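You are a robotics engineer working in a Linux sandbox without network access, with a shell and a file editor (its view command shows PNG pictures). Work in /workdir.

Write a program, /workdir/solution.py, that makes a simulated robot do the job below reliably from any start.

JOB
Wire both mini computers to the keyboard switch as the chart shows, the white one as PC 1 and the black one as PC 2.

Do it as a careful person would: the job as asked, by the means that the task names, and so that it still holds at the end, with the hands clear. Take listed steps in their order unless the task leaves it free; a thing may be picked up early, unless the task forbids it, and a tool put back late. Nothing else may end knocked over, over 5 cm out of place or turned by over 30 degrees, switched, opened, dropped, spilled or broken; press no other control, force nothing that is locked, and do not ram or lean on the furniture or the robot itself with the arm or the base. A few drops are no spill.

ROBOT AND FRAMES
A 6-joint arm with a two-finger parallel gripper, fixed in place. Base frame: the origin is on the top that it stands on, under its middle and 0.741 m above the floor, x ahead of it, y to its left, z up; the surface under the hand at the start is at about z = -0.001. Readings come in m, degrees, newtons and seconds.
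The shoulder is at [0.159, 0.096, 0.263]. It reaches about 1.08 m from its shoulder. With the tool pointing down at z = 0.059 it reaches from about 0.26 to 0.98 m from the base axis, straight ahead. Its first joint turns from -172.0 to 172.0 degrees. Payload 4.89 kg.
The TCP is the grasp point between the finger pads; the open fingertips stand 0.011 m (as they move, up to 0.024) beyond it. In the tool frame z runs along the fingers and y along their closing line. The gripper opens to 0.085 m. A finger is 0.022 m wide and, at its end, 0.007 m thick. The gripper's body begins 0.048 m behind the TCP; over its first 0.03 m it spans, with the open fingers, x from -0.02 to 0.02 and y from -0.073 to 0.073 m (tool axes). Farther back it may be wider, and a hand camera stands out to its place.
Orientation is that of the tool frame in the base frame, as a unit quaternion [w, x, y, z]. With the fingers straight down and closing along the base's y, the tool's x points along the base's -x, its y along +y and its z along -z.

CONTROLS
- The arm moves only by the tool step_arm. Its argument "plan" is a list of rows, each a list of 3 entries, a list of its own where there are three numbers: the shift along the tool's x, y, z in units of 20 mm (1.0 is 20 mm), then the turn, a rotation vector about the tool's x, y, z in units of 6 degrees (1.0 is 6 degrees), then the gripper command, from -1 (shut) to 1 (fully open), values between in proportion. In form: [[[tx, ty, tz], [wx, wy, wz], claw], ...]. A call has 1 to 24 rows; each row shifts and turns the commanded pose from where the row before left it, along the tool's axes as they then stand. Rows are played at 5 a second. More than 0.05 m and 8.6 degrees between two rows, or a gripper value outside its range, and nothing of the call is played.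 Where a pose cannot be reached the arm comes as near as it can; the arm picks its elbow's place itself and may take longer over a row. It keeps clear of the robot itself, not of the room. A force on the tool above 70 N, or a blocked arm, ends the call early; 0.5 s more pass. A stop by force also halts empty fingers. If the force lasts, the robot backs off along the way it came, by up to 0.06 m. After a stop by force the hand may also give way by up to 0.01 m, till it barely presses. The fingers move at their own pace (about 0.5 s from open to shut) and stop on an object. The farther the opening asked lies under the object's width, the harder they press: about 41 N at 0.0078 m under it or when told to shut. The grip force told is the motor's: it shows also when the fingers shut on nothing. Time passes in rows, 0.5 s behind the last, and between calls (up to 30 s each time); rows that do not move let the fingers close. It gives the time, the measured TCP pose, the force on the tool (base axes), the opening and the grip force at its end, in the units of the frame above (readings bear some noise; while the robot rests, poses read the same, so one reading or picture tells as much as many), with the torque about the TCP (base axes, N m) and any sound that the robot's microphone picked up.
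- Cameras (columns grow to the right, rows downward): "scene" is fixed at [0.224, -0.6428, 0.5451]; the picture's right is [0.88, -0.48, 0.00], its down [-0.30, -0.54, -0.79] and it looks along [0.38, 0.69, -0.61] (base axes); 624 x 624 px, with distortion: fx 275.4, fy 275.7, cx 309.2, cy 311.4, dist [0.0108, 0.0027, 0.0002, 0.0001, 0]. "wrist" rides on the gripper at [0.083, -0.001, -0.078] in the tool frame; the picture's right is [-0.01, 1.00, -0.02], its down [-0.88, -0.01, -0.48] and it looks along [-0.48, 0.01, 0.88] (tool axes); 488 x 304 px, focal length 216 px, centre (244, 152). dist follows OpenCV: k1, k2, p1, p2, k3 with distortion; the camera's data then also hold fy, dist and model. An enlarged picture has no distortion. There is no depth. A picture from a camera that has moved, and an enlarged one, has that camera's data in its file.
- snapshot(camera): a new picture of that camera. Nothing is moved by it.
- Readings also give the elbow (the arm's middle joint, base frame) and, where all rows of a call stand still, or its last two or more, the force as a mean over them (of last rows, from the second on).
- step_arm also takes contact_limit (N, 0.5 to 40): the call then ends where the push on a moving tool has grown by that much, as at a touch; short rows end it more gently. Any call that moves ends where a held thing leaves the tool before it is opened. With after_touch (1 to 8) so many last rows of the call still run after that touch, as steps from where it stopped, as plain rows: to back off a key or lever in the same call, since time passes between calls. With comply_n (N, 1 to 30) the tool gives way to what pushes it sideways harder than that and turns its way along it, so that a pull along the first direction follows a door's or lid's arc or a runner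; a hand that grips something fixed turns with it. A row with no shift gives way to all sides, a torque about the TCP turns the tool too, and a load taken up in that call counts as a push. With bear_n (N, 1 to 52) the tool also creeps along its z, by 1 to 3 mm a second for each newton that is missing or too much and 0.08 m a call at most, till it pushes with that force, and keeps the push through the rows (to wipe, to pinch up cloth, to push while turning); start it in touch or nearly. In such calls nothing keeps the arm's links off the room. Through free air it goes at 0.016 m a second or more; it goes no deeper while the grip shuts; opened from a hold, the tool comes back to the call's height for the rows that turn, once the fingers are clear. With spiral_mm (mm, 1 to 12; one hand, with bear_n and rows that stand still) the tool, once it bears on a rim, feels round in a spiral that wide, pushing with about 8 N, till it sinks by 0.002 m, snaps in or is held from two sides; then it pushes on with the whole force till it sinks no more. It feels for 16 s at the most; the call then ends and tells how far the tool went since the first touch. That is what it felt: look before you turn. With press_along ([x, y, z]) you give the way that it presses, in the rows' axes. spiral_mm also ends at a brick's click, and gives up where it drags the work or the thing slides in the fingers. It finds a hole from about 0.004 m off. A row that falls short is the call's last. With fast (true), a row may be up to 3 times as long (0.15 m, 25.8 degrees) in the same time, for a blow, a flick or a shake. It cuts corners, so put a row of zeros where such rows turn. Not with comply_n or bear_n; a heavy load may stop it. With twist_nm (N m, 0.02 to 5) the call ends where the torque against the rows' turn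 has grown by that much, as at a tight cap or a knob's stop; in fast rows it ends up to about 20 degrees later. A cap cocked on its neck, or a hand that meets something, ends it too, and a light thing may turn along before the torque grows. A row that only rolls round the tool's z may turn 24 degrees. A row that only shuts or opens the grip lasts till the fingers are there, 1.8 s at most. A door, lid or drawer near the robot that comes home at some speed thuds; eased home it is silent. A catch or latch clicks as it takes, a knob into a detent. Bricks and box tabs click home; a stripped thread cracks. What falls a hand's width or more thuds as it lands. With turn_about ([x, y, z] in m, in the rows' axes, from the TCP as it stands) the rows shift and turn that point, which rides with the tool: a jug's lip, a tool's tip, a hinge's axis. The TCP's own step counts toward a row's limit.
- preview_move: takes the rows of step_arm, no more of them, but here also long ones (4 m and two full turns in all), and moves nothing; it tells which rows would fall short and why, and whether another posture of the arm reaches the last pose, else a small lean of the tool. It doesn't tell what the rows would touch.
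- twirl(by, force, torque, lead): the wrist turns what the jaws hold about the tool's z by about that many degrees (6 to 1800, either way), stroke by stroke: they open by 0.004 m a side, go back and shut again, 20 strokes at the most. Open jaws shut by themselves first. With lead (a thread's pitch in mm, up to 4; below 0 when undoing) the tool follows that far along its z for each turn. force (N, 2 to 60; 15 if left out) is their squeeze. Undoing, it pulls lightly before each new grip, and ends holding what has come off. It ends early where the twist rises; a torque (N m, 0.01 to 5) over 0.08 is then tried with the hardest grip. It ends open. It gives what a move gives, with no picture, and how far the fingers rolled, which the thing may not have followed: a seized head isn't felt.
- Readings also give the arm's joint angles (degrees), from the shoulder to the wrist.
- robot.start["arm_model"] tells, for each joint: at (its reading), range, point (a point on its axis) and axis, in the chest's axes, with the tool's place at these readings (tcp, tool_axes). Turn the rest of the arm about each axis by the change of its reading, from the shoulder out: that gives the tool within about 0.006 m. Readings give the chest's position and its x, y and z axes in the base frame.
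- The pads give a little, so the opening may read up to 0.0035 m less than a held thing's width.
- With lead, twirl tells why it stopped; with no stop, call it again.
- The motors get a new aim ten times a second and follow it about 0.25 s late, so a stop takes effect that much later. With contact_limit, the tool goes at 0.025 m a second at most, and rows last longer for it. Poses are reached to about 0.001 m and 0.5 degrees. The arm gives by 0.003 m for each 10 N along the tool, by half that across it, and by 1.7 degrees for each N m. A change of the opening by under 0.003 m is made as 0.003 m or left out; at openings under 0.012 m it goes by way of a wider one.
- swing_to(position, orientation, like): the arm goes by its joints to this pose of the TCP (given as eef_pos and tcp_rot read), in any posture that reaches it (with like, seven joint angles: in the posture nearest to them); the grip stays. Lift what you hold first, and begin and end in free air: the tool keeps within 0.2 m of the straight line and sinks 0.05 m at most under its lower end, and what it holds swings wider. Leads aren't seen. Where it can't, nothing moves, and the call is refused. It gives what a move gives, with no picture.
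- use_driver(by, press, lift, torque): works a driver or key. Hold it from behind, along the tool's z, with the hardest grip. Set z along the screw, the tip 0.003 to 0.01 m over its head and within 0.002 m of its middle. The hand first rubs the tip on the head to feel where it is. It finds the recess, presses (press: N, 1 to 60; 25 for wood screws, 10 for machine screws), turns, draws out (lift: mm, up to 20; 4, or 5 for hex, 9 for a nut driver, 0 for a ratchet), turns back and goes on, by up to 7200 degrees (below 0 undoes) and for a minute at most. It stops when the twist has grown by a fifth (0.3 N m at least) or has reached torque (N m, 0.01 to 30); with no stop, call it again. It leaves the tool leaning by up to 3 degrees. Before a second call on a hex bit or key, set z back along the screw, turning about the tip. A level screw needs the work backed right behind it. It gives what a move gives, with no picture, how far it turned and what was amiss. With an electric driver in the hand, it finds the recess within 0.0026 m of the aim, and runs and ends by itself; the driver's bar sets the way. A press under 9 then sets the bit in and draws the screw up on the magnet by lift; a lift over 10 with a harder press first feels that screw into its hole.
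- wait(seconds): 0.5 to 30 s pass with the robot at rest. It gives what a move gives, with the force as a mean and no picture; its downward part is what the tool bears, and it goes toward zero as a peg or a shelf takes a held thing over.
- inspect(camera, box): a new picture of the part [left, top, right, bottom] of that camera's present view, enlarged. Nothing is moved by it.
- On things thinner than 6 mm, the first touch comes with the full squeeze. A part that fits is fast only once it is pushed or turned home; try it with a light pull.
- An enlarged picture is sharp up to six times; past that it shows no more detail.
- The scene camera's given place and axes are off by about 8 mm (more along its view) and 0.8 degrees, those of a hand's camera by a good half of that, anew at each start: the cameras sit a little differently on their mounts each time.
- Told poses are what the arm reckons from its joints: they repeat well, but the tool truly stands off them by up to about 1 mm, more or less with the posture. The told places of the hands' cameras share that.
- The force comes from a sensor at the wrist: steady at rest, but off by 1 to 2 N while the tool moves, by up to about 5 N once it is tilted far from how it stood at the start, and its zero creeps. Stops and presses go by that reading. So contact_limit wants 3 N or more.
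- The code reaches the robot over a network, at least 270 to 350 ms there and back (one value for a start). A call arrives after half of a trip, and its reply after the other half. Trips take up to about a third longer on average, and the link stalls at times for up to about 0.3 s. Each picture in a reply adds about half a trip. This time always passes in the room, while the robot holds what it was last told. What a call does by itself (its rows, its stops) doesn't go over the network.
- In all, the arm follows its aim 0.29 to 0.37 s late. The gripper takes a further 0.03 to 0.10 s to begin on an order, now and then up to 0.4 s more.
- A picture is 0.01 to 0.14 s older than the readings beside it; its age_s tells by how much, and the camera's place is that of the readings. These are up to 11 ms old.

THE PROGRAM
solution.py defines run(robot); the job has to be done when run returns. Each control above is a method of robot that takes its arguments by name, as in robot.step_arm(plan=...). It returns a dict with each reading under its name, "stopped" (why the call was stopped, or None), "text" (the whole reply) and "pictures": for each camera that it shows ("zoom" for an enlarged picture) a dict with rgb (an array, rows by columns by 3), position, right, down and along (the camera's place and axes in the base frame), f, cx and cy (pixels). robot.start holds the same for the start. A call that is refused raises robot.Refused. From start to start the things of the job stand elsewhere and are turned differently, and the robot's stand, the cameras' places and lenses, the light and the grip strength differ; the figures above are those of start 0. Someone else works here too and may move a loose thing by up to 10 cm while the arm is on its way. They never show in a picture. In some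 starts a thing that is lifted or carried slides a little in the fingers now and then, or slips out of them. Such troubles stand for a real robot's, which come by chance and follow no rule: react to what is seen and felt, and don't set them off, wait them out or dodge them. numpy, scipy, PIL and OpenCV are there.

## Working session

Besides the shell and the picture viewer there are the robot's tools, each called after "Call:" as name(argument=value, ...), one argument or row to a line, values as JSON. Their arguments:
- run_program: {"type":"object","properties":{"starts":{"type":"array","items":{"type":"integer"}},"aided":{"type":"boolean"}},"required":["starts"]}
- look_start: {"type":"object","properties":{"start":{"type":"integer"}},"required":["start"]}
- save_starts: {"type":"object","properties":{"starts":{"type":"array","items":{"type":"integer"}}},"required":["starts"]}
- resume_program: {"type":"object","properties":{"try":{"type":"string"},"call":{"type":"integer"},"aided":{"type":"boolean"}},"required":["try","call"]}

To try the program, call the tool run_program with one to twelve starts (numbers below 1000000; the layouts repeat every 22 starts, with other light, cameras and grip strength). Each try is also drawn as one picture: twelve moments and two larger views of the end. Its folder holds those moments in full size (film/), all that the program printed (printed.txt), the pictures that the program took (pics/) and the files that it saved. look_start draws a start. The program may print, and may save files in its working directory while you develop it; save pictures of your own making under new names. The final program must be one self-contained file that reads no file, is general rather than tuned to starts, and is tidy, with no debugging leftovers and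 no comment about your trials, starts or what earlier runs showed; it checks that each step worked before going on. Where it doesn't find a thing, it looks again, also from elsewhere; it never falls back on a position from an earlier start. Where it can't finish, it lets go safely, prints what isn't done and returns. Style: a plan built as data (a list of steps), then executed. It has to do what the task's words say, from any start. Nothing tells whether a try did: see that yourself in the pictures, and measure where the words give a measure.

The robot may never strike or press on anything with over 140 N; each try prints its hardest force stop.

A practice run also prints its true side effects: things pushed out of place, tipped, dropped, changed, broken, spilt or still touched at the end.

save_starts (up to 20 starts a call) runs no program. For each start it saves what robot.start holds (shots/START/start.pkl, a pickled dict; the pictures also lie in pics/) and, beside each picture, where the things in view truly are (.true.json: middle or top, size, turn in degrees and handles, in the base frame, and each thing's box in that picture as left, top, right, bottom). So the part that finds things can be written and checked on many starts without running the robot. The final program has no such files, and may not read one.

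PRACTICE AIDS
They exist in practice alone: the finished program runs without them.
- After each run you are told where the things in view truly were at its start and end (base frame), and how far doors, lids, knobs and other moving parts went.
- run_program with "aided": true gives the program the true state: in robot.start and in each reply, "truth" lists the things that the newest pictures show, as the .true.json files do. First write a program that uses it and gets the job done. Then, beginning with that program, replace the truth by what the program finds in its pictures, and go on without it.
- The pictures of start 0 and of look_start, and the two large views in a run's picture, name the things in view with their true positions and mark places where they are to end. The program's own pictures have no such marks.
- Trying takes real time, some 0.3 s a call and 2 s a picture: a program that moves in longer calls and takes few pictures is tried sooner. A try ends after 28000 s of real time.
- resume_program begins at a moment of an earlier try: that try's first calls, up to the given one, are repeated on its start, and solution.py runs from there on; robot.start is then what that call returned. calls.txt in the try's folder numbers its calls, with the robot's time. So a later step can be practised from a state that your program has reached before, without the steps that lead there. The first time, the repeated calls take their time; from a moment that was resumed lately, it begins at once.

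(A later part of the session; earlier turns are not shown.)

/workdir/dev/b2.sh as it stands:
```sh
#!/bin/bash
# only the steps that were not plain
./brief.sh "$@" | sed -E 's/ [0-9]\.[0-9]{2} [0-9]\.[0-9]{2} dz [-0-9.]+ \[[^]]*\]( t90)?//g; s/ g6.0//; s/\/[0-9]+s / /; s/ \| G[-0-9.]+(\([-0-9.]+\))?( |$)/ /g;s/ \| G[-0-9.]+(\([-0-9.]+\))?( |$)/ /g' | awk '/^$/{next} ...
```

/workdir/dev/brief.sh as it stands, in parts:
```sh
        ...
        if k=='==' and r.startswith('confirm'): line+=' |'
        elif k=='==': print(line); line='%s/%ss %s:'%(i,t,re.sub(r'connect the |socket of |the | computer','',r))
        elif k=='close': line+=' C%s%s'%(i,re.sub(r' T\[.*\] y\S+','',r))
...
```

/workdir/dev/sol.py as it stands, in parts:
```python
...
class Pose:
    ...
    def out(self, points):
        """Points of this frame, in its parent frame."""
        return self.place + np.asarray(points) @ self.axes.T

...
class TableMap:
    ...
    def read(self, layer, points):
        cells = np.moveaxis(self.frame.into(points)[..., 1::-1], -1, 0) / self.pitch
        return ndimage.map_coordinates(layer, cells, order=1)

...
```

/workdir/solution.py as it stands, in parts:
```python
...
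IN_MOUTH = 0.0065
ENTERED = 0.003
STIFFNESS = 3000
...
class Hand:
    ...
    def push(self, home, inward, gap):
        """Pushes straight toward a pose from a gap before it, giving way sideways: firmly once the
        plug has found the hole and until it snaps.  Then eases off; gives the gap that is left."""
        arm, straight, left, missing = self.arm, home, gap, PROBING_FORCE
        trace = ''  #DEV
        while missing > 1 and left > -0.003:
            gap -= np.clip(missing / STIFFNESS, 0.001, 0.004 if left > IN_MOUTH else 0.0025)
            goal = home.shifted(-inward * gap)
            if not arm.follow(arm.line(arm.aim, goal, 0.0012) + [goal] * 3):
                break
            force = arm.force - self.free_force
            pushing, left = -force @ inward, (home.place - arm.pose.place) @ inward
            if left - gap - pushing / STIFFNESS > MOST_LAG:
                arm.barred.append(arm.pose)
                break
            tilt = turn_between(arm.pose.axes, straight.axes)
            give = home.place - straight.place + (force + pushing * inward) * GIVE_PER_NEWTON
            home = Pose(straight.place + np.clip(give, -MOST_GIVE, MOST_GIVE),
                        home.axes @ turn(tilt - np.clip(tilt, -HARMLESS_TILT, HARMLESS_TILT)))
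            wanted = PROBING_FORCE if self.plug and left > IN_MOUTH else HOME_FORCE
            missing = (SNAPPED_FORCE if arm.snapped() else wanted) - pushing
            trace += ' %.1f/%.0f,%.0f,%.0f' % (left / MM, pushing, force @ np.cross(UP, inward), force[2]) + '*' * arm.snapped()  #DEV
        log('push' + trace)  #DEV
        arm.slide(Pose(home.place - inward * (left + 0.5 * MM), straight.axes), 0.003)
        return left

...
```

```bash
cd /workdir/dev; W=260 ./b2.sh $(ls ../runs | grep ^041) | grep -v title
```

```text
# 041_start75
L12/5* L12/6* L12/9* L18/10* L12/9* 257 video PC 1: C263[-0.229 -0.021] 40 <263 free up 0.043 [-0.203 -0.05 -0.153 -0.105]> C289[-0.18 -0.07] 32 L12 h0.08 h0.04 P0.4/8*@0.1,-0. G0.2
L40/7* 359 USB white: C365[-0.118 -0.083] 21 L36 h0.42 h-0.05 P0.4/8*@0.3,0.5 G0.4 | G0.7 | G0.1 <420 END 8>

# 041_start76
L12/12* L12/10* L40/11* L50/6* 218 USB PC 2: C224[0.213 -0.091] -44 L12 h0.40 h1.87 <235 aside [0.166 -0.079]> <240 !! the plug slid in the fingers>
L12/10* L12/9* 327 move_aside video PC 1: C333[-0.141 -0.165] -45 L28 h0.17 <341 aside [-0.151 -0.081]>
L40/9* 389 video PC 1: C395[-0.151 -0.07] -4 L28 h0.24 h-0.01 P-0.3/9*@-0.1,-0.5 G0.5 | G0.9 | G0.8 <450 END 8>

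# 041_start77
L50/28* 109 USB white: C115[-0.124 -0.09] 7 <115 free up 0.027 [-0.121 -0.116 -0.118 -0.142]> <124 aside [-0.151 -0.263]> C140[-0.173 -0.231] 38 L40 h0.08 h-0.23 P-0.3/17*@-0.4,-0.1 G0.5
L12/14* L12/18* L12/16* L12/29* L12/13* 361 video PC 1: C367[-0.148 -0.075] -9 L12 h-0.38 h0.55 P-0.3/17*@-0.4,-2.5 G-0.6 | G0.5 | G-1. <421 END 8>

# 041_start78
L40/14* L40/13* 142 move_aside video PC 2: C148[-0.087 -0.15] 49 L12 h0.02 <156 aside [-0.118 -0.077]>
166 USB PC 1: C172[-0.063 -0.024] -7 L12 h0.00? h-6.00? h-11.00? h0.34 P-1.2/14*@0.1,0.3 G0.8
203 move_aside USB PC 2: C209[0.235 -0.104] 17 <209 free up 0.027 [0.242 -0.13 0.25 -0.156]> <218 aside [0.138 -0.1]> C234[0.141 -0.07] -3 L12 h0.61 <242 aside [0.123 -0.076]>
L12/11* L12/14* L12/19* L12/13* 403 video PC 1: C409[-0.134 -0.12] -22 L24 h-0.10 h0.09 P-0.4/13*@0.2,-0.5 G0.9 | G0.8 | G0.8 <463 END 8>

# 041_start79
L12/5* L40/8* L12/5* 184 video black: C190[0.015 -0.077] 0 <190 free up 0.044 [0.014 -0.118 0.106 -0.188]> C216[0.092 -0.142] 14 <216 free up 0 [0.092 -0.142 0.092 -0.142]> <224 aside [0.151 -0.072]> C240[0.152 -0.069] 0 L12 h0.25 h-0.16 P-0.1/5*@0.4,0.7 G0.1
L12/8* L12/5* L28/6* 386 USB white: C392[-0.15 -0.054] 11 L40 h0.46 h0.11 P-0.2/5*@0.3,0.8 G-0. | G0.2 | G0.4 <448 END 8>

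# 041_start80
L40/10* L12/11* L12/10* L12/10* L12/18* L12/11* L18/16* 333 video white: C339[-0.309 -0.08] 67 L40 h-0.09 h-0.01 P-1.3/18*@-0.2,-0. G1.1 | G0.7 | G-0.5 <394 END 8>

# 041_start81
L12/14* L40/16* L28/17* L40/17* L12/12* 254 move_aside video black: C260[0.082 -0.16] 62 L12 h0.25 <268 aside [0.152 -0.075]>
L12/21* L12/12* 354 video black: C360[0.153 -0.072] 12 L12 h0.31 h0.16 P-0.8/21*@-0.1,-0.6 G0.9 | G0.7 | G0.3 <416 END 8>

# 041_start82
L12/7* L12/8* L40/5* L12/6* L12/8* L40/8* L12/10* 333 video black: C339[0.113 -0.01] 20 L50 h0.71 h0.05 P0.6/6*@-0.3,0. G0.3 | G0.7 | G0.6 <395 END 8>

# 041_start83
L12/33* L12/34* L24/20* L40/18* L12/35* 266 video white: C272[-0.307 -0.011] 39 <272 free up 0.027 [-0.289 -0.032 -0.272 -0.054]> <281 aside [-0.288 -0.104]> C297[-0.297 -0.074] 39 L40 h-0.04 h0.27 P0.8/21*@0.3,0.1 G0.5
L18/35* 369 video black: C375[0.131 -0.048] 8 L12 h0.37 h0.03 P0.2/21*@-0.,0.2 G0.6 | G0.5 | G0.3 <430 END 8>

# 041_start84
L12/21* L12/11* L12/12* L12/16* 216 USB PC 2: C222[0.176 -0.104] 24 <222 free up 0.058 [0.198 -0.155 0.264 -0.197]> C248[0.222 -0.158] 45 L12 h0.56 h0.07 P-0.5/11*@-0.1,0.7 G0.5
280 move_aside USB white: C286[-0.106 -0.104] 43 L40 h0.07 <294 aside [-0.078 -0.172]>
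304 video PC 1: C310[-0.244 -0.069] -88 <310 free up 0 [-0.244 -0.069 -0.244 -0.069]> <318 aside [-0.148 -0.063]> C335[-0.149 -0.068] -16 L12 h0.43 h-0.17 P-0.3/16*@-0.4,0.2 G0.1
L40/25* 405 USB white: <411 covered > C411[-0.085 -0.153] 41 <411 free up 0.042 [-0.058 -0.183 -0.037 -0.207]> C437[-0.081 -0.173] 45 L40 h0.06 h0.31 P-0.8/16*@-0.1,0.3 G0.6 | G0.5 | G0.8 <492 END 8>

# 041_start85
L12/20* L12/14* L12/17* L12/19* L12/14* L40/12* L40/15* 330 video PC 1: C336[-0.153 -0.089] -10 L12 h0.37 h-0.12 P-0.4/19*@-0.4,-1.5 G-0.1 | G-0.3 | G0.5 <391 END 8>

# 041_start86
L12/6* L12/4* L12/6* L12/4* L12/4* 262 video PC 1: C268[-0.218 -0.114] -13 <268 free up 0.043 [-0.227 -0.152 -0.332 -0.2]> touch4.2 <274 !! something lay under a finger>
283 video PC 1: C289[-0.218 -0.114] -13 <289 free up 0.059 [-0.228 -0.168 -0.191 -0.271]> touch1.1 C315[-0.182 -0.2] -10 L12 h0.85 h-0.01 P-0.2/5*@0.5,0.9 G0.1
347 USB white: C353[-0.185 -0.159] 60 <353 free up 0 [-0.185 -0.159 -0.185 -0.159]> <361 aside [-0.197 -0.072]> C377[-0.2 -0.063] 26 L40 h0.56 h0.23 P-0.4/6*@0.3,0.4 G0.5
409 video white: C415[-0.247 -0.138] 65 L40 h0.47 h0.01 P0.3/5*@0.3,0.4 G0.1 | G0.1 | G0.8 <471 END 8>
```

```bash
cd /workdir/dev; cat > q.py <<'E'
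import glob,os,re,numpy as np
R={}
for d in sorted(glob.glob('/workdir/runs/0[234]*_start*')):
    name=os.path.basename(d)
    if not os.path.exists(d+'/out.txt') or name<'026': continue
    txt=open(d+'/out.txt').read(); g=re.findall(r'grip rise.* (\d+)N',txt)
    if len(g)<6: continue
    B={'video':[],'USB':[]}; kind=None
    for l in txt.split('\n'):
        m=re.search(r'== .*?(video|USB)',l)
        if m: kind=m.group(1)
        if ' push ' in l and '*' in l and kind:
            xs=l.split('push ')[1].split(); k=next(i for i,x in enumerate(xs) if '*' in x)
            B[kind].append(max(float(x.split('/')[1].split(',')[0].rstrip('*')) for x in xs[:k+1]))
    R[int(name.split('start')[1])]=(int(np.median([int(x) for x in g])),int(np.median(B['video'])),int(np.median(B['USB'])))
print(len(R)); print(' '.join('%d:%d/%d'%v for k,v in sorted(R.items(),key=lambda kv:kv[1])))
G=np.array([v[0] for v in R.values()]);Bm=np.array([max(v[1:]) for v in R.values()])
print(np.corrcoef(G,Bm)[0,1],[(k,round((Bm[:,None]*k>0.9*G[None]).mean(),3)) for k in (1,1.2,1.4)])
E
python3 q.py
```

```text
62
21:17/15 21:18/14 22:10/9 25:24/35 26:9/10 26:14/14 27:5/5 28:17/16 29:15/16 30:12/10 32:7/9 32:19/16 33:27/16 33:31/22 36:12/9 38:10/5 38:10/9 38:12/11 38:14/13 41:9/10 42:7/5 43:13/10 49:25/16 54:10/11 56:10/11 58:5/5 58:8/8 59:12/11 59:17/12 62:9/9 63:20/19 64:23/35 65:26/20 66:13/11 67:5/6 68:15/10 68:19/16 69:19/19 70:18/16 73:6/8 74:9/6 75:21/13 76:21/12 78:17/10 80:5/6 80:11/9 82:17/13 83:17/11 87:16/14 88:19/12 89:19/18 91:10/7 91:15/11 92:12/9 94:7/6 94:10/9 94:20/18 94:26/22 94:32/16 95:24/15 95:25/11 98:14/11
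0.09813222477669435 [(1, np.float64(0.035)), (1.2, np.float64(0.062)), (1.4, np.float64(0.094))]
```

```bash
cd /workdir/runs; for f in $(grep -l "grip rise.* 25N" 02[6-9]*/out.txt 0[34]*/out.txt); do n=$(grep -c "/3[3-9]," $f); echo $f $n; done; for f in 041_start83 034_start73; do grep -m1 "grip rise" $f/out.txt; done
```

```text
030_start11/out.txt 0
034_start109/out.txt 1
041_start83/out.txt 4
[79 130] grip rise 0.3 F0.1 open 16.3 (16.4) 25N
[77 122] grip rise 0.6 F0.6 open 16.5 (16.5) 91N
```

```bash
cd /workdir/runs; grep -h "grasp\| push \| gap " 041_start83/out.txt | head -25 | cut -d' ' -f3- | sed -E 's/(\/-?[0-9]+),-?[0-9]+,-?[0-9]+/\1/g' | tr '\n' ' ' | sed 's/grasp/\ngrasp/g'; echo; echo; grep -H " push " 02[6-9]*/out.txt 0[34]*/out.txt | grep -E " -[3-9]\.[0-9]/" | while IFS=: read f r; do echo "$f $(grep -m1 -o 'grip rise.*' $f | grep -o '[0-9]*N') $(echo $r | sed -E 's/(\/-?[0-9]+),-?[0-9]+,-?[0-9]+/\1/g')"; done | cut -c1-220
```

```text
grasp L12 g6.0 push 7.1/1 5.8/6 5.6/11 3.0/12 2.8/16 2.5/24 2.7/29 2.5/35 -0.9/33* gap [ 0.  -0.1] 0.9  
grasp L12 g6.0 push 7.7/1 5.9/8 5.4/15 3.2/17 3.0/21 2.7/28 2.6/36 -1.3/34* gap [ 0.4 -0. ] 0.89  
grasp L24 g6.0 push 7.9/3 6.7/9 5.6/12 5.4/17 5.1/25 -0.8/20* gap [0.6 0.1] 0.9  
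grasp L40 g6.0 push 8.2/2 7.0/9 6.0/12 5.8/16 5.5/22 1.0/19 -0.8/18* gap [ 0.4 -0.3] 0.89  
grasp L12 g6.0 push 8.1/3 6.7/11 6.0/11 5.8/19 3.7/20 3.5/25 3.3/34 3.3/39 -0.7/35* gap [ 0.4 -0.1] 0.9  
grasp L40 g6.0 push 7.6/3 6.0/7 5.9/12 5.2/16 5.0/22 0.8/21* gap [ 0.5 -0.1] 0.9  
grasp L18 g4.0 push 7.9/3 6.2/9 6.0/14 3.7/16 3.6/22 3.5/27 3.4/36 -0.7/35* gap [ 0.6 -0.1] 0.89  
grasp L12 g6.0 push 8.2/2 6.7/9 5.6/10 5.3/17 5.1/23 0.2/21* gap [ 0.6 -0.3] 0.9  gap [ 0.6 -0.2] 0.9  

034_start109/out.txt 26N [439 868] push 6.3/0 5.5/5 5.0/13 4.8/19 4.6/27 4.6/36 4.6/40 3.6/44 -0.6/41 -3.0/41 -6.3/38
```

```bash
cd /workdir/dev; grep -m1 bench ../runs/041_start83/out.txt | cut -c1-30; N=$(grep -m1 bench ../runs/041_start83/out.txt | sed -E 's/^\[([0-9]+).*/\1/'); python3 res.py 041_start83 $N '()' 'execute(build_plan(w.layout),w); print(len(w.layout.home))'; sed -i 's/^ENTERED = 0.003/ENTERED = 0.0065/; s/wanted = PROBING_FORCE if self.plug and left > IN_MOUTH else HOME_FORCE/wanted = 18 if self.plug else HOME_FORCE/' ../solution.py; grep -n "^ENTERED\|wanted = \|^LIMIT" ../solution.py
```

```text
[62 94] bench [ 0.1446  0.4777
1120:ENTERED = 0.0065
1293:            wanted = 18 if self.plug else HOME_FORCE
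1926:LIMIT=993
```

Call:
resume_program(
  try="041_start83",
  call=62,
  aided=true,
)

```text
start 83: the program ran to its end; ended at 995 s after 463 calls; force stops 0; side effects: none; picture: runs/042_start83/film.png
truly, at the start (base frame, m): red video lead middle [0.275, 0.158, 0.002]; red video plug middle [0.126, 0.139, 0.005], turned 90.0 degrees; red video plug middle [0.197, 0.206, 0.005], turned 104.0 degrees; blue usb lead middle [0.293, 0.361, 0.002]; blue usb plug middle [0.164, 0.31, 0.004], turned 91.0 degrees; blue usb plug middle [0.186, 0.409, 0.004], turned 102.0 degrees; red video lead middle [0.316, 0.604, 0.002]; red video plug middle [0.225, 0.515, 0.005], turned 137.0 degrees; red video plug middle [0.193, 0.61, 0.005], turned 112.0 degrees; blue usb lead middle [0.281, 0.683, 0.002]; blue usb plug middle [0.163, 0.64, 0.004], turned 114.0 degrees; blue usb plug middle [0.169, 0.684, 0.004], turned 99.0 degrees
truly, at the end (base frame, m): red video lead middle [0.295, 0.322, 0.009]; red video plug middle [0.215, 0.199, 0.005], turned 131.0 degrees; red video plug middle [0.163, 0.397, 0.036], turned 73.0 degrees; blue usb lead middle [0.271, 0.353, 0.011]; blue usb plug middle [0.156, 0.266, 0.037], turned 90.0 degrees; blue usb plug middle [0.164, 0.445, 0.03], turned 85.0 degrees; red video lead middle [0.291, 0.546, 0.01]; red video plug middle [0.159, 0.509, 0.038], turned 90.0 degrees; red video plug middle [0.192, 0.609, 0.005], turned 96.0 degrees; blue usb lead middle [0.278, 0.699, 0.01]; blue usb plug middle [0.165, 0.641, 0.004], turned 112.0 degrees; blue usb plug middle [0.159, 0.736, 0.038], turned 90.0 degrees; wiring chart middle [-0.084, 0.421, 0.124], turned 91.0 degrees
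the USB socket of PC 1: the plug is not fully home
the USB socket of PC 1: the plug is not fully home
the video socket of PC 1: the plug is not fully home
the video socket of PC 1: the plug is not fully home
the video socket of PC 1: the plug is not fully home
the USB socket of PC 1: the plug is not fully home
dev limit
real 718 cpu 38
```

```bash
cd /workdir/runs; grep -h "==\| push \| gap \|!!\|heard" 042_start83/out.txt | cut -d' ' -f3- | sed -E 's/(\/-?[0-9]+),-?[0-9]+,-?[0-9]+/\1/g; s/connect the //; s/socket of //' | tr '\n' ' ' | sed 's/==/\n==/g' | cut -c1-400
```

```text
== USB the black computer push 7.5/3 5.6/8 5.4/12 5.1/16 2.7/15 1.1/12 1.0/17 0.8/20 gap [-1.5  0.1] 0.89 T[-1.4 -0.2  0.4] y-1 t90 push 5.8/-0 2.5/0 1.1/4 0.9/7 0.6/14 0.4/19 0.2/24 0.1/30 -2.0/31* gap [ 0.5 -0.1] 0.89 T[ 0.6 -0.2  0.4] y0 t90 
== USB PC 1 push 7.4/4 5.8/12 5.6/16 5.4/19 gap [-6.1  2.8] 0.89 T[-6.1  3.   0.4] y-8 t90 push 6.5/2 5.5/12 5.0/17 -3.1/0 gap [-6.1  0.9] 0.9 T[-6.1  1.  -6.6] y-2 t107 !! the plug is not fully home 
== video PC 2 push 7.9/1 6.1/9 5.9/15 5.8/17 gap [-6.  -0.3] 0.9 T[-6.7 -0.4  0.4] y0 t90 push 5.9/1 5.7/6 5.4/15 5.0/20 4.8/25 0.4/22 0.1/29 -0.1/34 -0.0/40 -0.3/48 -0.5/54 -1.1/57* gap [-0.1  0.2] 0.9 T[ 0.3 -0.3  0.4] y0 t90 
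== USB PC 1 gap [-6.1  0.5] 0.9 T[-6.1  1.  -6.6] y-2 t107 push 5.8/0 2.6/0 0.0/1 -2.1/0 -5.0/1 gap [-6.1  0.4] 0.9 T[-6.1  1.  -6.6] y-2 t108 !! the plug is not fully home 
== video PC 1 push 7.7/6 6.2/11 6.0/18 gap [-5.4  5.6] 0.9 T[-5.5  5.6  0.4] y-16 t90 push 6.0/1 5.5/7 4.8/14 4.4/19 4.3/24 3.1/29 2.8/36 2.7/42 2.6/48 2.6/53 2.6/56 gap [-4.1  6. ] 0.9 T[-3.5  6.6 -2.6] y-18 t96 !! the plug is not fully home 
== USB the white computer push 8.1/4 6.3/8 6.1/14 5.9/17 gap [-6.3 -0.3] 0.9 T[-6.7 -0.   0.1] y0 t91 push 5.9/2 5.6/8 5.2/14 4.9/19 2.5/21 2.4/26 2.1/31 1.9/39 -1.2/34* gap [0.5 0.1] 0.89 T[ 0.3  0.  -0.9] y0 t92 
== video PC 1 gap [-4.1  5.9] 0.91 T[-4.5  6.6 -1.6] y-18 t95 push 5.6/0 4.6/4 4.2/11 4.0/17 3.8/24 3.0/32 3.1/38 3.1/43 2.8/50 2.8/55 gap [-4.2  5.8] 0.91 T[-4.5  5.6 -1.6] y-17 t95 !! the plug is not fully home 
== video PC 1 gap [-4.   5.8] 0.91 T[-4.5  5.6 -1.6] y-17 t95 push 5.8/2 4.4/5 4.0/12 3.8/18 3.6/24 3.2/32 2.8/38 2.7/44 2.8/50 2.5/56 gap [-4.   5.6] 0.91 T[-3.5  5.6 -1.6] y-17 t96 !! the plug is not fully home 
== USB PC 1 gap [-6.1  1.3] 0.89 T[-6.1  2.  -7.6] y-4 t110 push 5.9/-0 2.8/0 0.4/0 -2.3/-0 -4.7/0 gap [-6.2  1.3] 0.9 T[-6.1  2.  -7.6] y-4 t110 !! the plug is not fully home 
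== video the white computer 
```

```bash
cd /workdir/dev && cat mk.sh && ./mk.sh final && wc ../solution.py && grep -n -i -E "log\(|dev|DEV|start [0-9]|trial|debug" ../solution.py | head -20; awk 'length>110' ../solution.py | wc -l; python3 -m pyflakes ../solution.py 2>&1 | head
```

```text
#!/bin/bash
cd /workdir/dev
cat p1_base.py p2_arm.py p3_camera.py p4_devices.py p5_leads.py p6_job.py > sol.py
if [ "$1" = final ]; then grep -v '#DEV' sol.py > ../solution.py; else cat sol.py shim.py > ../solution.py; fi
python3 -c "import ast;ast.parse(open('/workdir/solution.py').read())" && python3 -c "import sol" && wc -l ../solution.py
1870 ../solution.py
 1870 10020 89314 ../solution.py
444:# ----------------------------------------------------------------- devices
445:# Nominal measures in mm, from the foot of the middle of a device's front; their
447:# fronts, y into the sockets.  A device is named by its side: -1, 0 or 1.
482:    device: str
487:        return f"the {'video' if self.colour == 'red' else 'USB'} socket of {self.device}"
779:            device = {1: "PC 1", 2: "PC 2"}.get((index - self.LETTERS) // 2, computer)
781:            self.bench.sockets.append(Socket(device, colour, pose))
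800:            print(f"Looking for the devices: {reason}")
1393:                        if a.colour == b.colour and {a.device, b.device} in CONNECTIONS}
1857:        print("Not done: nothing is wired, as the devices could not be found and measured.")
6
python3.13: No module named pyflakes
```

```bash
cd /workdir && sed -n 1,520p solution.py
```

```text
"""Wire a white and a black mini computer to a keyboard switch.

The hand camera is calibrated on the switch's lettering, the eight sockets are
triangulated and the four leads are traced.  From that a list of steps (one
plug, one socket each) is built and executed.  Lengths are in metres, forces in
newtons and angles in degrees.
"""
import itertools
from dataclasses import dataclass, field, replace

import cv2
import numpy as np
from scipy import ndimage, optimize, special
from scipy.spatial.transform import Rotation

UP = np.array([0.0, 0.0, 1.0])
MM = 0.001


class Failed(Exception):
    """Something that was tried did not work."""


# A picture that makes no sense shows as an error in the arithmetic on it.
SETBACKS = (Failed, ValueError, cv2.error)


# ---------------------------------------------------------------- geometry

def unit(vector):
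    return vector / np.linalg.norm(vector, axis=-1, keepdims=True)


def wrap(angle):
    return (angle + 180.0) % 360.0 - 180.0


def toward(heading):
    return np.array([np.cos(np.radians(heading)), np.sin(np.radians(heading)), 0.0])


def heading_of(vector):
    return np.degrees(np.arctan2(vector[1], vector[0]))


def turn(rotation_vector):
    return Rotation.from_rotvec(rotation_vector, degrees=True).as_matrix()


def turn_between(first, second):
    """Rotation vector, in the first axes, that leads to the second axes."""
    return Rotation.from_matrix(first.T @ second).as_rotvec(degrees=True)


def level_axes(heading):
    """Axes with x along the heading and z up."""
    return turn(UP * heading)


def tool_axes(heading, lean):
    """Fingers down, camera side toward the heading, wrist leaning back from it."""
    return level_axes(heading) @ turn([0, -lean, 0]) @ np.diag([1.0, -1.0, -1.0])


def box_corners(low, high):
    return np.array(list(itertools.product(*zip(low, high))), float)


def box_distance(points, low, high):
    """Signed distance from points to an axis-aligned box."""
    excess = np.maximum(np.asarray(low) - points, points - np.asarray(high))
    return np.linalg.norm(np.maximum(excess, 0), axis=-1) + np.minimum(excess.max(-1), 0)


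def is_near(place, places, distance):
    return any(np.linalg.norm(place - other) < distance for other in places)


@dataclass(eq=False)
class Pose:
    place: np.ndarray = field(default_factory=lambda: np.zeros(3))
    axes: np.ndarray = field(default_factory=lambda: np.eye(3))

    def out(self, points):
        """Points of this frame, in its parent frame."""
        return self.place + np.asarray(points) @ self.axes.T

    def into(self, points):
        return (np.asarray(points) - self.place) @ self.axes

    def __matmul__(self, other):
        return Pose(self.out(other.place), self.axes @ other.axes)

    def inverse(self):
        return Pose(-self.place @ self.axes, self.axes.T)

    def shifted(self, shift):
        return Pose(self.place + shift, self.axes)

    @property
    def heading(self):
        return heading_of(self.axes[:, 0])


# --------------------------------------------------------------------- arm

FULL_OPENING = 0.085
FINGER_END = 0.024
FINGER_ADVANCE = 0.0006
FINGER_HALF_WIDTH = 0.011
FINGER_THICKNESS = 0.007
FINGER_BULGE = 0.012
MOUNTING_PLATE = ((-0.16, -0.22, 0.06), (0.15, 0.13, 0.10))
MAST = ((-0.13, -0.19, 0.1), (-0.05, -0.115, 2))
WRIST_TO_COLUMN = 0.15
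COLUMN_RADIUS = 0.076
SHOULDER_RADIUS = 0.085


def hand_spheres(opening):
    """Rows of x, y, z, radius in the tool frame that fill the hand above its fingertips."""
    rows = [(0.078, 0, -0.088, 0.024), (0.052, 0, -0.108, 0.012)]
    rows += [(0, 0, z, 0.042) for z in (-0.125, -0.155, -0.185)]
    rows += [(-0.046, y, z, 0.013) for y in (-0.008, 0.008) for z in (-0.082, -0.11)]
    for side, x in itertools.product((-1, 1), (-0.008, 0.008)):
        pad = opening / 2
        knuckle, crank = np.array([pad + 0.018, -0.022]), np.array([0.054, -0.069])
        rows += [(x, side * (pad + 0.0035), z, 0.0035) for z in (0.012, 0.0, -0.01)]
        rows += [(x / 4, side * (pad + 0.009), z, 0.005) for z in (0.01, -0.004)]
        rows += [(x, side * y, z, 0.01) for y, z in np.linspace(knuckle, crank, 5)]
        rows += [(x, side * 0.018, z, 0.012) for z in (-0.03, -0.055, -0.08)]
    return np.array(rows)


class Kinematics:
    """The arm with its elbow up.  A posture is: first joint, the wrist's distance
    and height from the shoulder, and the three wrist angles."""

    def __init__(self, start):
        model = start["arm_model"]
        point, axis = np.array(model["point"]), np.array(model["axis"])
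        self.root = point[0] + start["chest position"]
        self.offset = (point[5] - point[0]) @ axis[1]
        self.upper = np.linalg.norm(np.cross(point[3] - point[1], axis[1]))
        self.fore = np.linalg.norm(np.cross(point[4] - point[3], axis[1]))
        self.wrist = abs((point[6] - point[5]) @ axis[5])
        self.hand = (model["tcp"] - point[5]) @ axis[6]
        self.roll_limit = model["range"][6][1]

    def posture(self, pose):
        along = pose.axes[:, 2]
        centre = pose.place - self.hand * along - self.root
        sine = self.offset / max(np.hypot(*centre[:2]), self.offset)
        first = heading_of(centre) - np.degrees(np.arcsin(sine))
        out, side = toward(first), toward(first + 90)
        link = unit(np.cross(along, side))
        wrist = centre - self.wrist * link
        return np.array([first, wrist @ out, wrist[2], heading_of([link @ out, link[2]]),
                         np.degrees(np.arcsin(along @ side)),
                         heading_of([-link @ pose.axes[:, 0], link @ pose.axes[:, 1]])])

    def pose(self, posture):
        first, distance, height, pitch, sway, roll = posture
        axes = tool_axes(first, pitch) @ turn([sway, 0, 0])
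        place = (self.root + distance * toward(first) + self.offset * toward(first + 90)
                 + height * UP + self.wrist * axes[:, 0] + self.hand * axes[:, 2])
        return Pose(place, axes @ turn([0, 0, roll + 180]))

    def reach_margin(self, posture):
        _, distance, height, _, _, roll = posture
        return min(np.hypot(max(distance, 0), max(height - 0.02, 0)) - WRIST_TO_COLUMN,
                   self.upper + self.fore - 0.012 - np.hypot(distance, height),
                   (self.roll_limit - 3 - abs(roll)) * 0.01)

    def lever(self, posture, place):
        """The length of lever that an upward push at a place has on the wrist, with a little
        added for the stiffer shoulder."""
        out, side = toward(posture[0]), toward(posture[0] + 90)
        along, across = (place - self.root) @ out, (place - self.root) @ side
        return np.linalg.norm([along - posture[1], across - self.offset, along / 5])

    def link_spheres(self, posture):
        first, distance, height, pitch, _, _ = posture
        out, side = toward(first), self.offset * toward(first + 90)
        span = np.hypot(distance, height)
        cosine = (span ** 2 + self.upper ** 2 - self.fore ** 2) / (2 * span * self.upper)
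        rise = np.arctan2(height, distance) + np.arccos(np.clip(cosine, -1, 1))
        elbow = self.upper * (np.cos(rise) * out + np.sin(rise) * UP)
        wrist = distance * out + height * UP
        centre = wrist + side + self.wrist * tool_axes(first, pitch)[:, 0]
        places = np.vstack([np.linspace(side + 0.4 * elbow, side + elbow, 5),
                            np.linspace(elbow, wrist, 6), wrist + side, centre,
                            np.linspace(elbow - side / 10, elbow + 1.15 * side, 4)])
        return np.column_stack([places + self.root, np.full(len(places), 0.055)])


class Arm:
    """Keeps the commanded pose, knows the obstacles and moves between them."""

    def __init__(self, robot):
        self.robot = robot
        self.model = Kinematics(robot.start)
        base = Pose(np.zeros(3), np.eye(3))
        self.obstacles = {"plate": (base, *MOUNTING_PLATE), "mast": (base, *MAST)}
        self.claw = 1.0
        self.heard = []
        self.barred = []
        self.note(robot.start)
        self.aim = self.pose

    def note(self, reply):
        w, x, y, z = reply["tcp_rot"]
        self.pose = Pose(np.array(reply["eef_pos"]), Rotation.from_quat([x, y, z, w]).as_matrix())
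        self.force = np.array(reply.get("mean force") or reply["force"])
        self.opening = reply["opening"]
        if reply.get("heard"):
            self.heard.append(str(reply["heard"]))

    def snapped(self):
        return any("snap" in sound or "click" in sound for sound in self.heard)

    def clearance(self, pose, opening=None):
        """Least room that arm and hand have at a pose; below zero it cannot be taken."""
        posture = self.model.posture(pose)
        hand = hand_spheres(self.opening if opening is None else opening)
        hand[:, :3] = pose.out(hand[:, :3])
        spheres = np.vstack([hand, self.model.link_spheres(posture)])
        column = hand[:, :3] - self.model.root
        column[:, 2] = np.maximum(column[:, 2] - 0.02, 0)
        shoulder = hand[:, :3] - self.model.root - self.model.offset * toward(posture[0] + 90)
        rooms = [(np.linalg.norm(offsets, axis=1) - hand[:, 3]).min() - radius
                 for offsets, radius in ((column, COLUMN_RADIUS), (shoulder, SHOULDER_RADIUS))]
        rooms.append(self.model.reach_margin(posture))
        rooms += [np.linalg.norm(pose.place - other.place) - 0.01
                  + np.linalg.norm(turn_between(pose.axes, other.axes)) * 0.004 for other in self.barred]
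        for frame, low, high in self.obstacles.values():
            rooms.append((box_distance(frame.into(spheres[:, :3]), low, high) - spheres[:, 3]).min())
        return min(rooms)

    def rows(self, poses):
        return [[(here.into(there.place) / 0.02).tolist(),
                 (turn_between(here.axes, there.axes) / 6).tolist(), self.claw]
                for here, there in zip([self.aim] + poses, poses)]

    def follow(self, poses, **options):
        """Goes through the poses; returns False if a force, a block or the reach ended it early."""
        for index in range(0, len(poses), 24):
            part = poses[index:index + 24]
            try:
                reply = self.robot.step_arm(plan=self.rows(part), **options)
            except self.robot.Refused as reason:
                raise Failed(f"a move was refused ({reason})") from reason
            self.note(reply)
            if "out of reach" in reply["text"]:
                self.rest()
                self.aim = self.pose
                self.barred.append(self.pose)
                return False
            if reply["stopped"]:
                self.aim = self.pose if "measured" in reply["stopped"] else self.nearest_on(part)
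                return False
            self.aim = part[-1]
        return True

    def nearest_on(self, poses):
        """The pose on the way through the poses that is nearest to where the tool stands."""
        way = [pose for ends in zip([self.aim] + poses, poses) for pose in self.line(*ends, 0.1 * MM)]
        return min(way, key=lambda pose: np.linalg.norm(pose.place - self.pose.place))

    def line(self, start, goal, step):
        swing = turn_between(start.axes, goal.axes)
        shift = goal.place - start.place
        count = int(max(np.linalg.norm(shift) / step, np.linalg.norm(swing) / 7)) + 1
        return [Pose(start.place + part * shift, start.axes @ turn(part * swing))
                for part in np.arange(1, count + 1) / count]

    def arc(self, start, goal, step):
        """Poses from start to goal along which the posture changes evenly."""
        ends = self.model.posture(start), self.model.posture(goal)
        rough = [self.model.pose(posture) for posture in np.linspace(*ends, 9)]
        rate = max(max(np.linalg.norm(b.place - a.place) / step,
                       np.linalg.norm(turn_between(a.axes, b.axes)) / 7)
                   for a, b in zip(rough, rough[1:]))
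        between = np.linspace(*ends, int(8 * rate) + 2)[1:-1]
        return [self.model.pose(posture) for posture in between] + [goal]

    def keeps_clear(self, poses, room):
        """Whether a way has so much room, or at least about as much as the arm has now."""
        needed = min(room, self.clearance(self.aim) - 2 * MM)
        return all(self.clearance(pose) >= needed for pose in poses)

    def route(self, goal, step):
        """The lowest way to the goal that keeps clear, or None."""
        room = min(0.01, self.clearance(goal) - 2 * MM)
        lowest = min(self.aim.place[2], goal.place[2])
        heights = lowest + np.array([0, 0.03, 0.06, 0.1, 0.15, 0.22, 0.3])
        for height, way in itertools.product(heights, (self.line, self.arc)):
            start, end = (pose.shifted(UP * max(height - pose.place[2], 0))
                          for pose in (self.aim, goal))
            poses = way(start, end, step)
            if start.place[2] > self.aim.place[2]:
                poses = self.line(self.aim, start, step) + poses
            if end.place[2] > goal.place[2]:
                poses += self.line(end, goal, step)
            if self.keeps_clear(poses, room):
                return poses
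        return None

    def travel(self, goal, step=0.035, **options):
        poses = self.route(goal, step)
        if poses is None:
            raise Failed("no clear way for the arm")
        if not self.follow(poses, **options) or np.linalg.norm(self.pose.place - goal.place) > 0.01:
            raise Failed("the arm did not get through")
        self.settle()

    def settle(self):
        """Moves are relative, so the commanded pose creeps; in free air the reading corrects it."""
        self.aim = Pose(self.aim.place + 0.6 * (self.pose.place - self.aim.place),
                        self.aim.axes @ turn(0.3 * turn_between(self.aim.axes, self.pose.axes)))

    def slide(self, goal, step=0.01, **options):
        return self.follow(self.line(self.aim, goal, step), **options)

    def grip(self, opening):
        self.claw = float(np.clip(2 * opening / FULL_OPENING - 1, -1, 1))
        self.follow([self.aim])

    def rest(self):
        self.note(self.robot.wait(seconds=0.5))


# ------------------------------------------------------------------ camera

SIGHT_ANGLE = 17.0


class View:
    """A picture and the camera that took it.  The mount error (shift, rotation
    vector) is shared by all views of a camera and improves with calibration."""

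    def __init__(self, picture, mount_error=np.zeros(6)):
        self.rgb = np.asarray(picture["rgb"], np.float32)
        axes = np.column_stack([picture[name] for name in ("right", "down", "along")])
        self.told = Pose(np.array(picture["position"]), Rotation.from_matrix(axes).as_matrix())
        self.focal = picture["f"]
        self.middle = np.array([picture["cx"], picture["cy"]]) - 0.5
        self.size = np.array(self.rgb.shape[1::-1])
        self.mount_error = mount_error

    @property
    def camera(self):
        return self.told @ Pose(self.mount_error[:3], turn(self.mount_error[3:]))

    def project(self, points):
        seen = self.camera.into(points)
        return self.middle + self.focal * seen[..., :2] / np.maximum(seen[..., 2:], 1e-3)

    def on_level(self, pixels, height):
        """Where the rays through the pixels meet a level plane."""
        camera = self.camera
        flat = (pixels - self.middle) / self.focal
        rays = np.column_stack([flat, np.ones(len(flat))]) @ camera.axes.T
        return camera.place + rays * (height - camera.place[2]) / np.minimum(rays[:, 2:], -1e-3)

    def shows(self, points):
        pixels = self.project(points)
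        return np.all((pixels >= 0) & (pixels <= self.size - 1), axis=-1)

    def sample(self, image, points):
        """Values of an image of this view at a grid of points in space."""
        pixels = self.project(points).astype(np.float32)
        return cv2.remap(image, pixels[..., 0], pixels[..., 1], cv2.INTER_LINEAR)

    def grey(self):
        return self.rgb @ np.float32([0.3, 0.59, 0.11])

    def tint(self, colour):
        """How strongly each pixel has a colour, once the light's cast is taken out."""
        sparse = self.rgb[::3, ::3].reshape(-1, 3) + 1
        level = sparse.mean(1, keepdims=True)
        lit = level[:, 0] >= np.median(level)
        red, green, blue = np.moveaxis(self.rgb / np.median((sparse / level)[lit], axis=0), 2, 0)
        excess = {"red": red - green - np.maximum(green - blue, 0),
                  "blue": blue - red,
                  "orange": np.minimum(red, 1.25 * green) - blue}[colour]
        return excess / (red + green + blue + 20)


def plane_grid(middle, right, down, width, height, pitch):
    """Points of a picture that is laid flat on a plane."""
    across, along = (np.arange(-round(size / pitch / 2), round(size / pitch / 2) + 1) * pitch
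                     for size in (width, height))
    return middle + across[None, :, None] * right + along[:, None, None] * down


def best_match(image, template):
    """Correlation and (row, column) of the template's middle where it fits best."""
    _, score, _, (column, row) = cv2.minMaxLoc(
        cv2.matchTemplate(image, template, cv2.TM_CCOEFF_NORMED))
    return score, (row + template.shape[0] // 2, column + template.shape[1] // 2)


class HandCamera:
    def __init__(self, robot, arm):
        self.robot = robot
        self.arm = arm
        self.mount_error = np.zeros(6)
        self.finder = View(robot.start["pictures"]["wrist"], self.mount_error)
        self.mount = arm.pose.inverse() @ self.finder.told

    def viewpoint(self, target, heading, slant, distance, sight=SIGHT_ANGLE):
        """Tool pose that sees the target past the fingers, slant degrees off the vertical."""
        axes = tool_axes(heading, slant + sight)
        place = target - distance * tool_axes(heading, slant)[:, 2]
        return Pose(place - axes @ self.mount.place, axes)

    def face(self, target, heading, slant, distance, sight=SIGHT_ANGLE):
        """Goes to the free viewpoint that is most like the one asked for."""
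        changes = itertools.product((0, 15, -15, 30, -30, 50, -50, 80, -80),
                                    (0, 10, -10, 20, -20), (0, 0.03, 0.06, 0.1, 0.16))
        for swing, tilt, back in sorted(changes, key=lambda c: abs(c[0]) + 2 * abs(c[1]) + 400 * c[2]):
            pose = self.viewpoint(target, heading + swing, slant + tilt, distance + back, sight)
            if self.arm.clearance(pose) > 0.015 and self.arm.route(pose, 0.035):
                self.arm.travel(pose)
                self.arm.rest()
                return
        raise Failed("no free viewpoint")

    def picture(self, points=None):
        """The whole view, or the part of it that holds the points, enlarged."""
        size = self.finder.size
        low, high = np.zeros(2), size
        if points is not None:
            self.finder.told = self.arm.pose @ self.mount
            pixels = self.finder.project(points)
            half = size / 2 * np.clip((np.ptp(pixels, axis=0) / size).max(), 1 / 6, 1)
            middle = np.clip((pixels.min(0) + pixels.max(0)) / 2, half, size - half)
            low, high = middle - half, middle + half
        reply = self.robot.inspect(camera="wrist", box=[int(round(edge)) for edge in (*low, *high)])
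        return View(reply["pictures"]["zoom"], self.mount_error)


# ----------------------------------------------------------------- devices
# Nominal measures in mm, from the foot of the middle of a device's front; their
# scale is measured.  The bench frame lies there for the switch: x along the
# fronts, y into the sockets.  A device is named by its side: -1, 0 or 1.

SOCKET_HEIGHT = 40
SWITCH_HEIGHT = 80
PORT_PAIRS = ((-1, -24, 24), (0, -78, -32), (0, 32, 78), (1, -24, 24))
SWITCH_CASE = ((-104, 0, 0), (104, 98, SWITCH_HEIGHT))
COMPUTER_CASE = ((-61, 0, 0), (61, 118, 72))
COMPUTER_SEARCH = (0.235, 0.3, 0.17)
HOLES = {"red": (15.15, 5.6), "blue": (13.2, 5.6)}
RIM = 0.67
SWITCH_TITLE = (("P", -86.5, -69.1), ("C", -67.2, -47.6), ("1", -37.2, -22.4),
                ("P", 23.4, 40.8), ("C", 42.7, 62.3), ("2", 71.9, 86.9))
TITLE_MIDDLES = np.array([(x, y, SWITCH_HEIGHT) for x, y in (
    (-78.9, 25.4), (-58.3, 23.5), (-30.1, 22.3), (30.6, 25.4), (51.2, 23.5), (79.4, 22.9))])
TITLE_MIDDLE = (0, 23.3, SWITCH_HEIGHT)
TITLE_HEIGHT = 21
LABELS = {"red": (("V", -16.3, -9.2), ("I", -8.5, -6.9), ("D", -5.6, 0.9), ("E", 2.1, 8.0),
                  ("O", 8.8, 16.3)),
          "blue": (("U", -11.1, -4.5), ("S", -3.5, 3.1), ("B", 4.3, 11.2))}
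LABEL_HEIGHT = 7.7
LABEL_ABOVE_SOCKET = 14.2
SEARCH_RADIUS = 0.5
SEARCH_HEIGHT = 0.4
SEARCH_BEARINGS = (-10, 10, 30, 50, 70, -35, -60)
SEARCH_SWINGS = (100, 150)
TITLE_VIEWS = ((0, 0, 0, 0.26, 12), (0, -55, 22, 0.24, 17), (0, 55, 22, 0.24, 17),
               (0, 0, -10, 0.17, 24))
BASELINE_VIEWS = ((-130, 0, 8, 0.2, 22), (130, 0, 8, 0.2, 22))
SWITCH_VIEWS = ((30, 50, 0.23), (0, 62, 0.25), (-25, 48, 0.23))
COMPUTER_VIEWS = ((25, 50, 0.22), (0, 58, 0.23), (0, 25, 0.2))
SPARE_VIEWS = ((15, 40, 0.2), (-20, 45, 0.22), (40, 55, 0.25))


@dataclass(eq=False)
class Socket:
    device: str
    colour: str
    pose: Pose

    def __str__(self):
        return f"the {'video' if self.colour == 'red' else 'USB'} socket of {self.device}"


@dataclass
class Bench:
    frame: Pose
    scale: float
    middles: dict = field(default_factory=lambda: {s: s * COMPUTER_SEARCH[0] for s in (-1, 0, 1)})
    sockets: list = field(default_factory=list)

    def at(self, nominal, side=0):
        return self.frame.out(np.asarray(nominal) * self.scale * MM + (self.middles[side], 0, 0))

    @property
    def inward(self):
        return self.frame.heading + 90

    @property
    def table(self):
        return self.frame.place[2]

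    def cases(self):
        return [self.frame.into(self.at(COMPUTER_CASE if side else SWITCH_CASE, side))
                for side in self.middles]

    def obstacles(self):
        """The cases, the table, and the room behind them that chart and wall may take."""
        boxes = self.cases() + [((-2, -2, -1), (2, 2, 0)), ((-2, 0.32, 0), (2, 1, 2)),
                                ((-0.3, 0.1, 0), (0.3, 0.4, 0.1)),
                                ((-0.3, 0.14, 0), (0.3, 0.4, 0.2)),
                                ((-0.3, 0.19, 0), (0.3, 0.4, 0.29))]
        return {index: (self.frame, *box) for index, box in enumerate(boxes)}

    def fit(self, nominal, measured):
```

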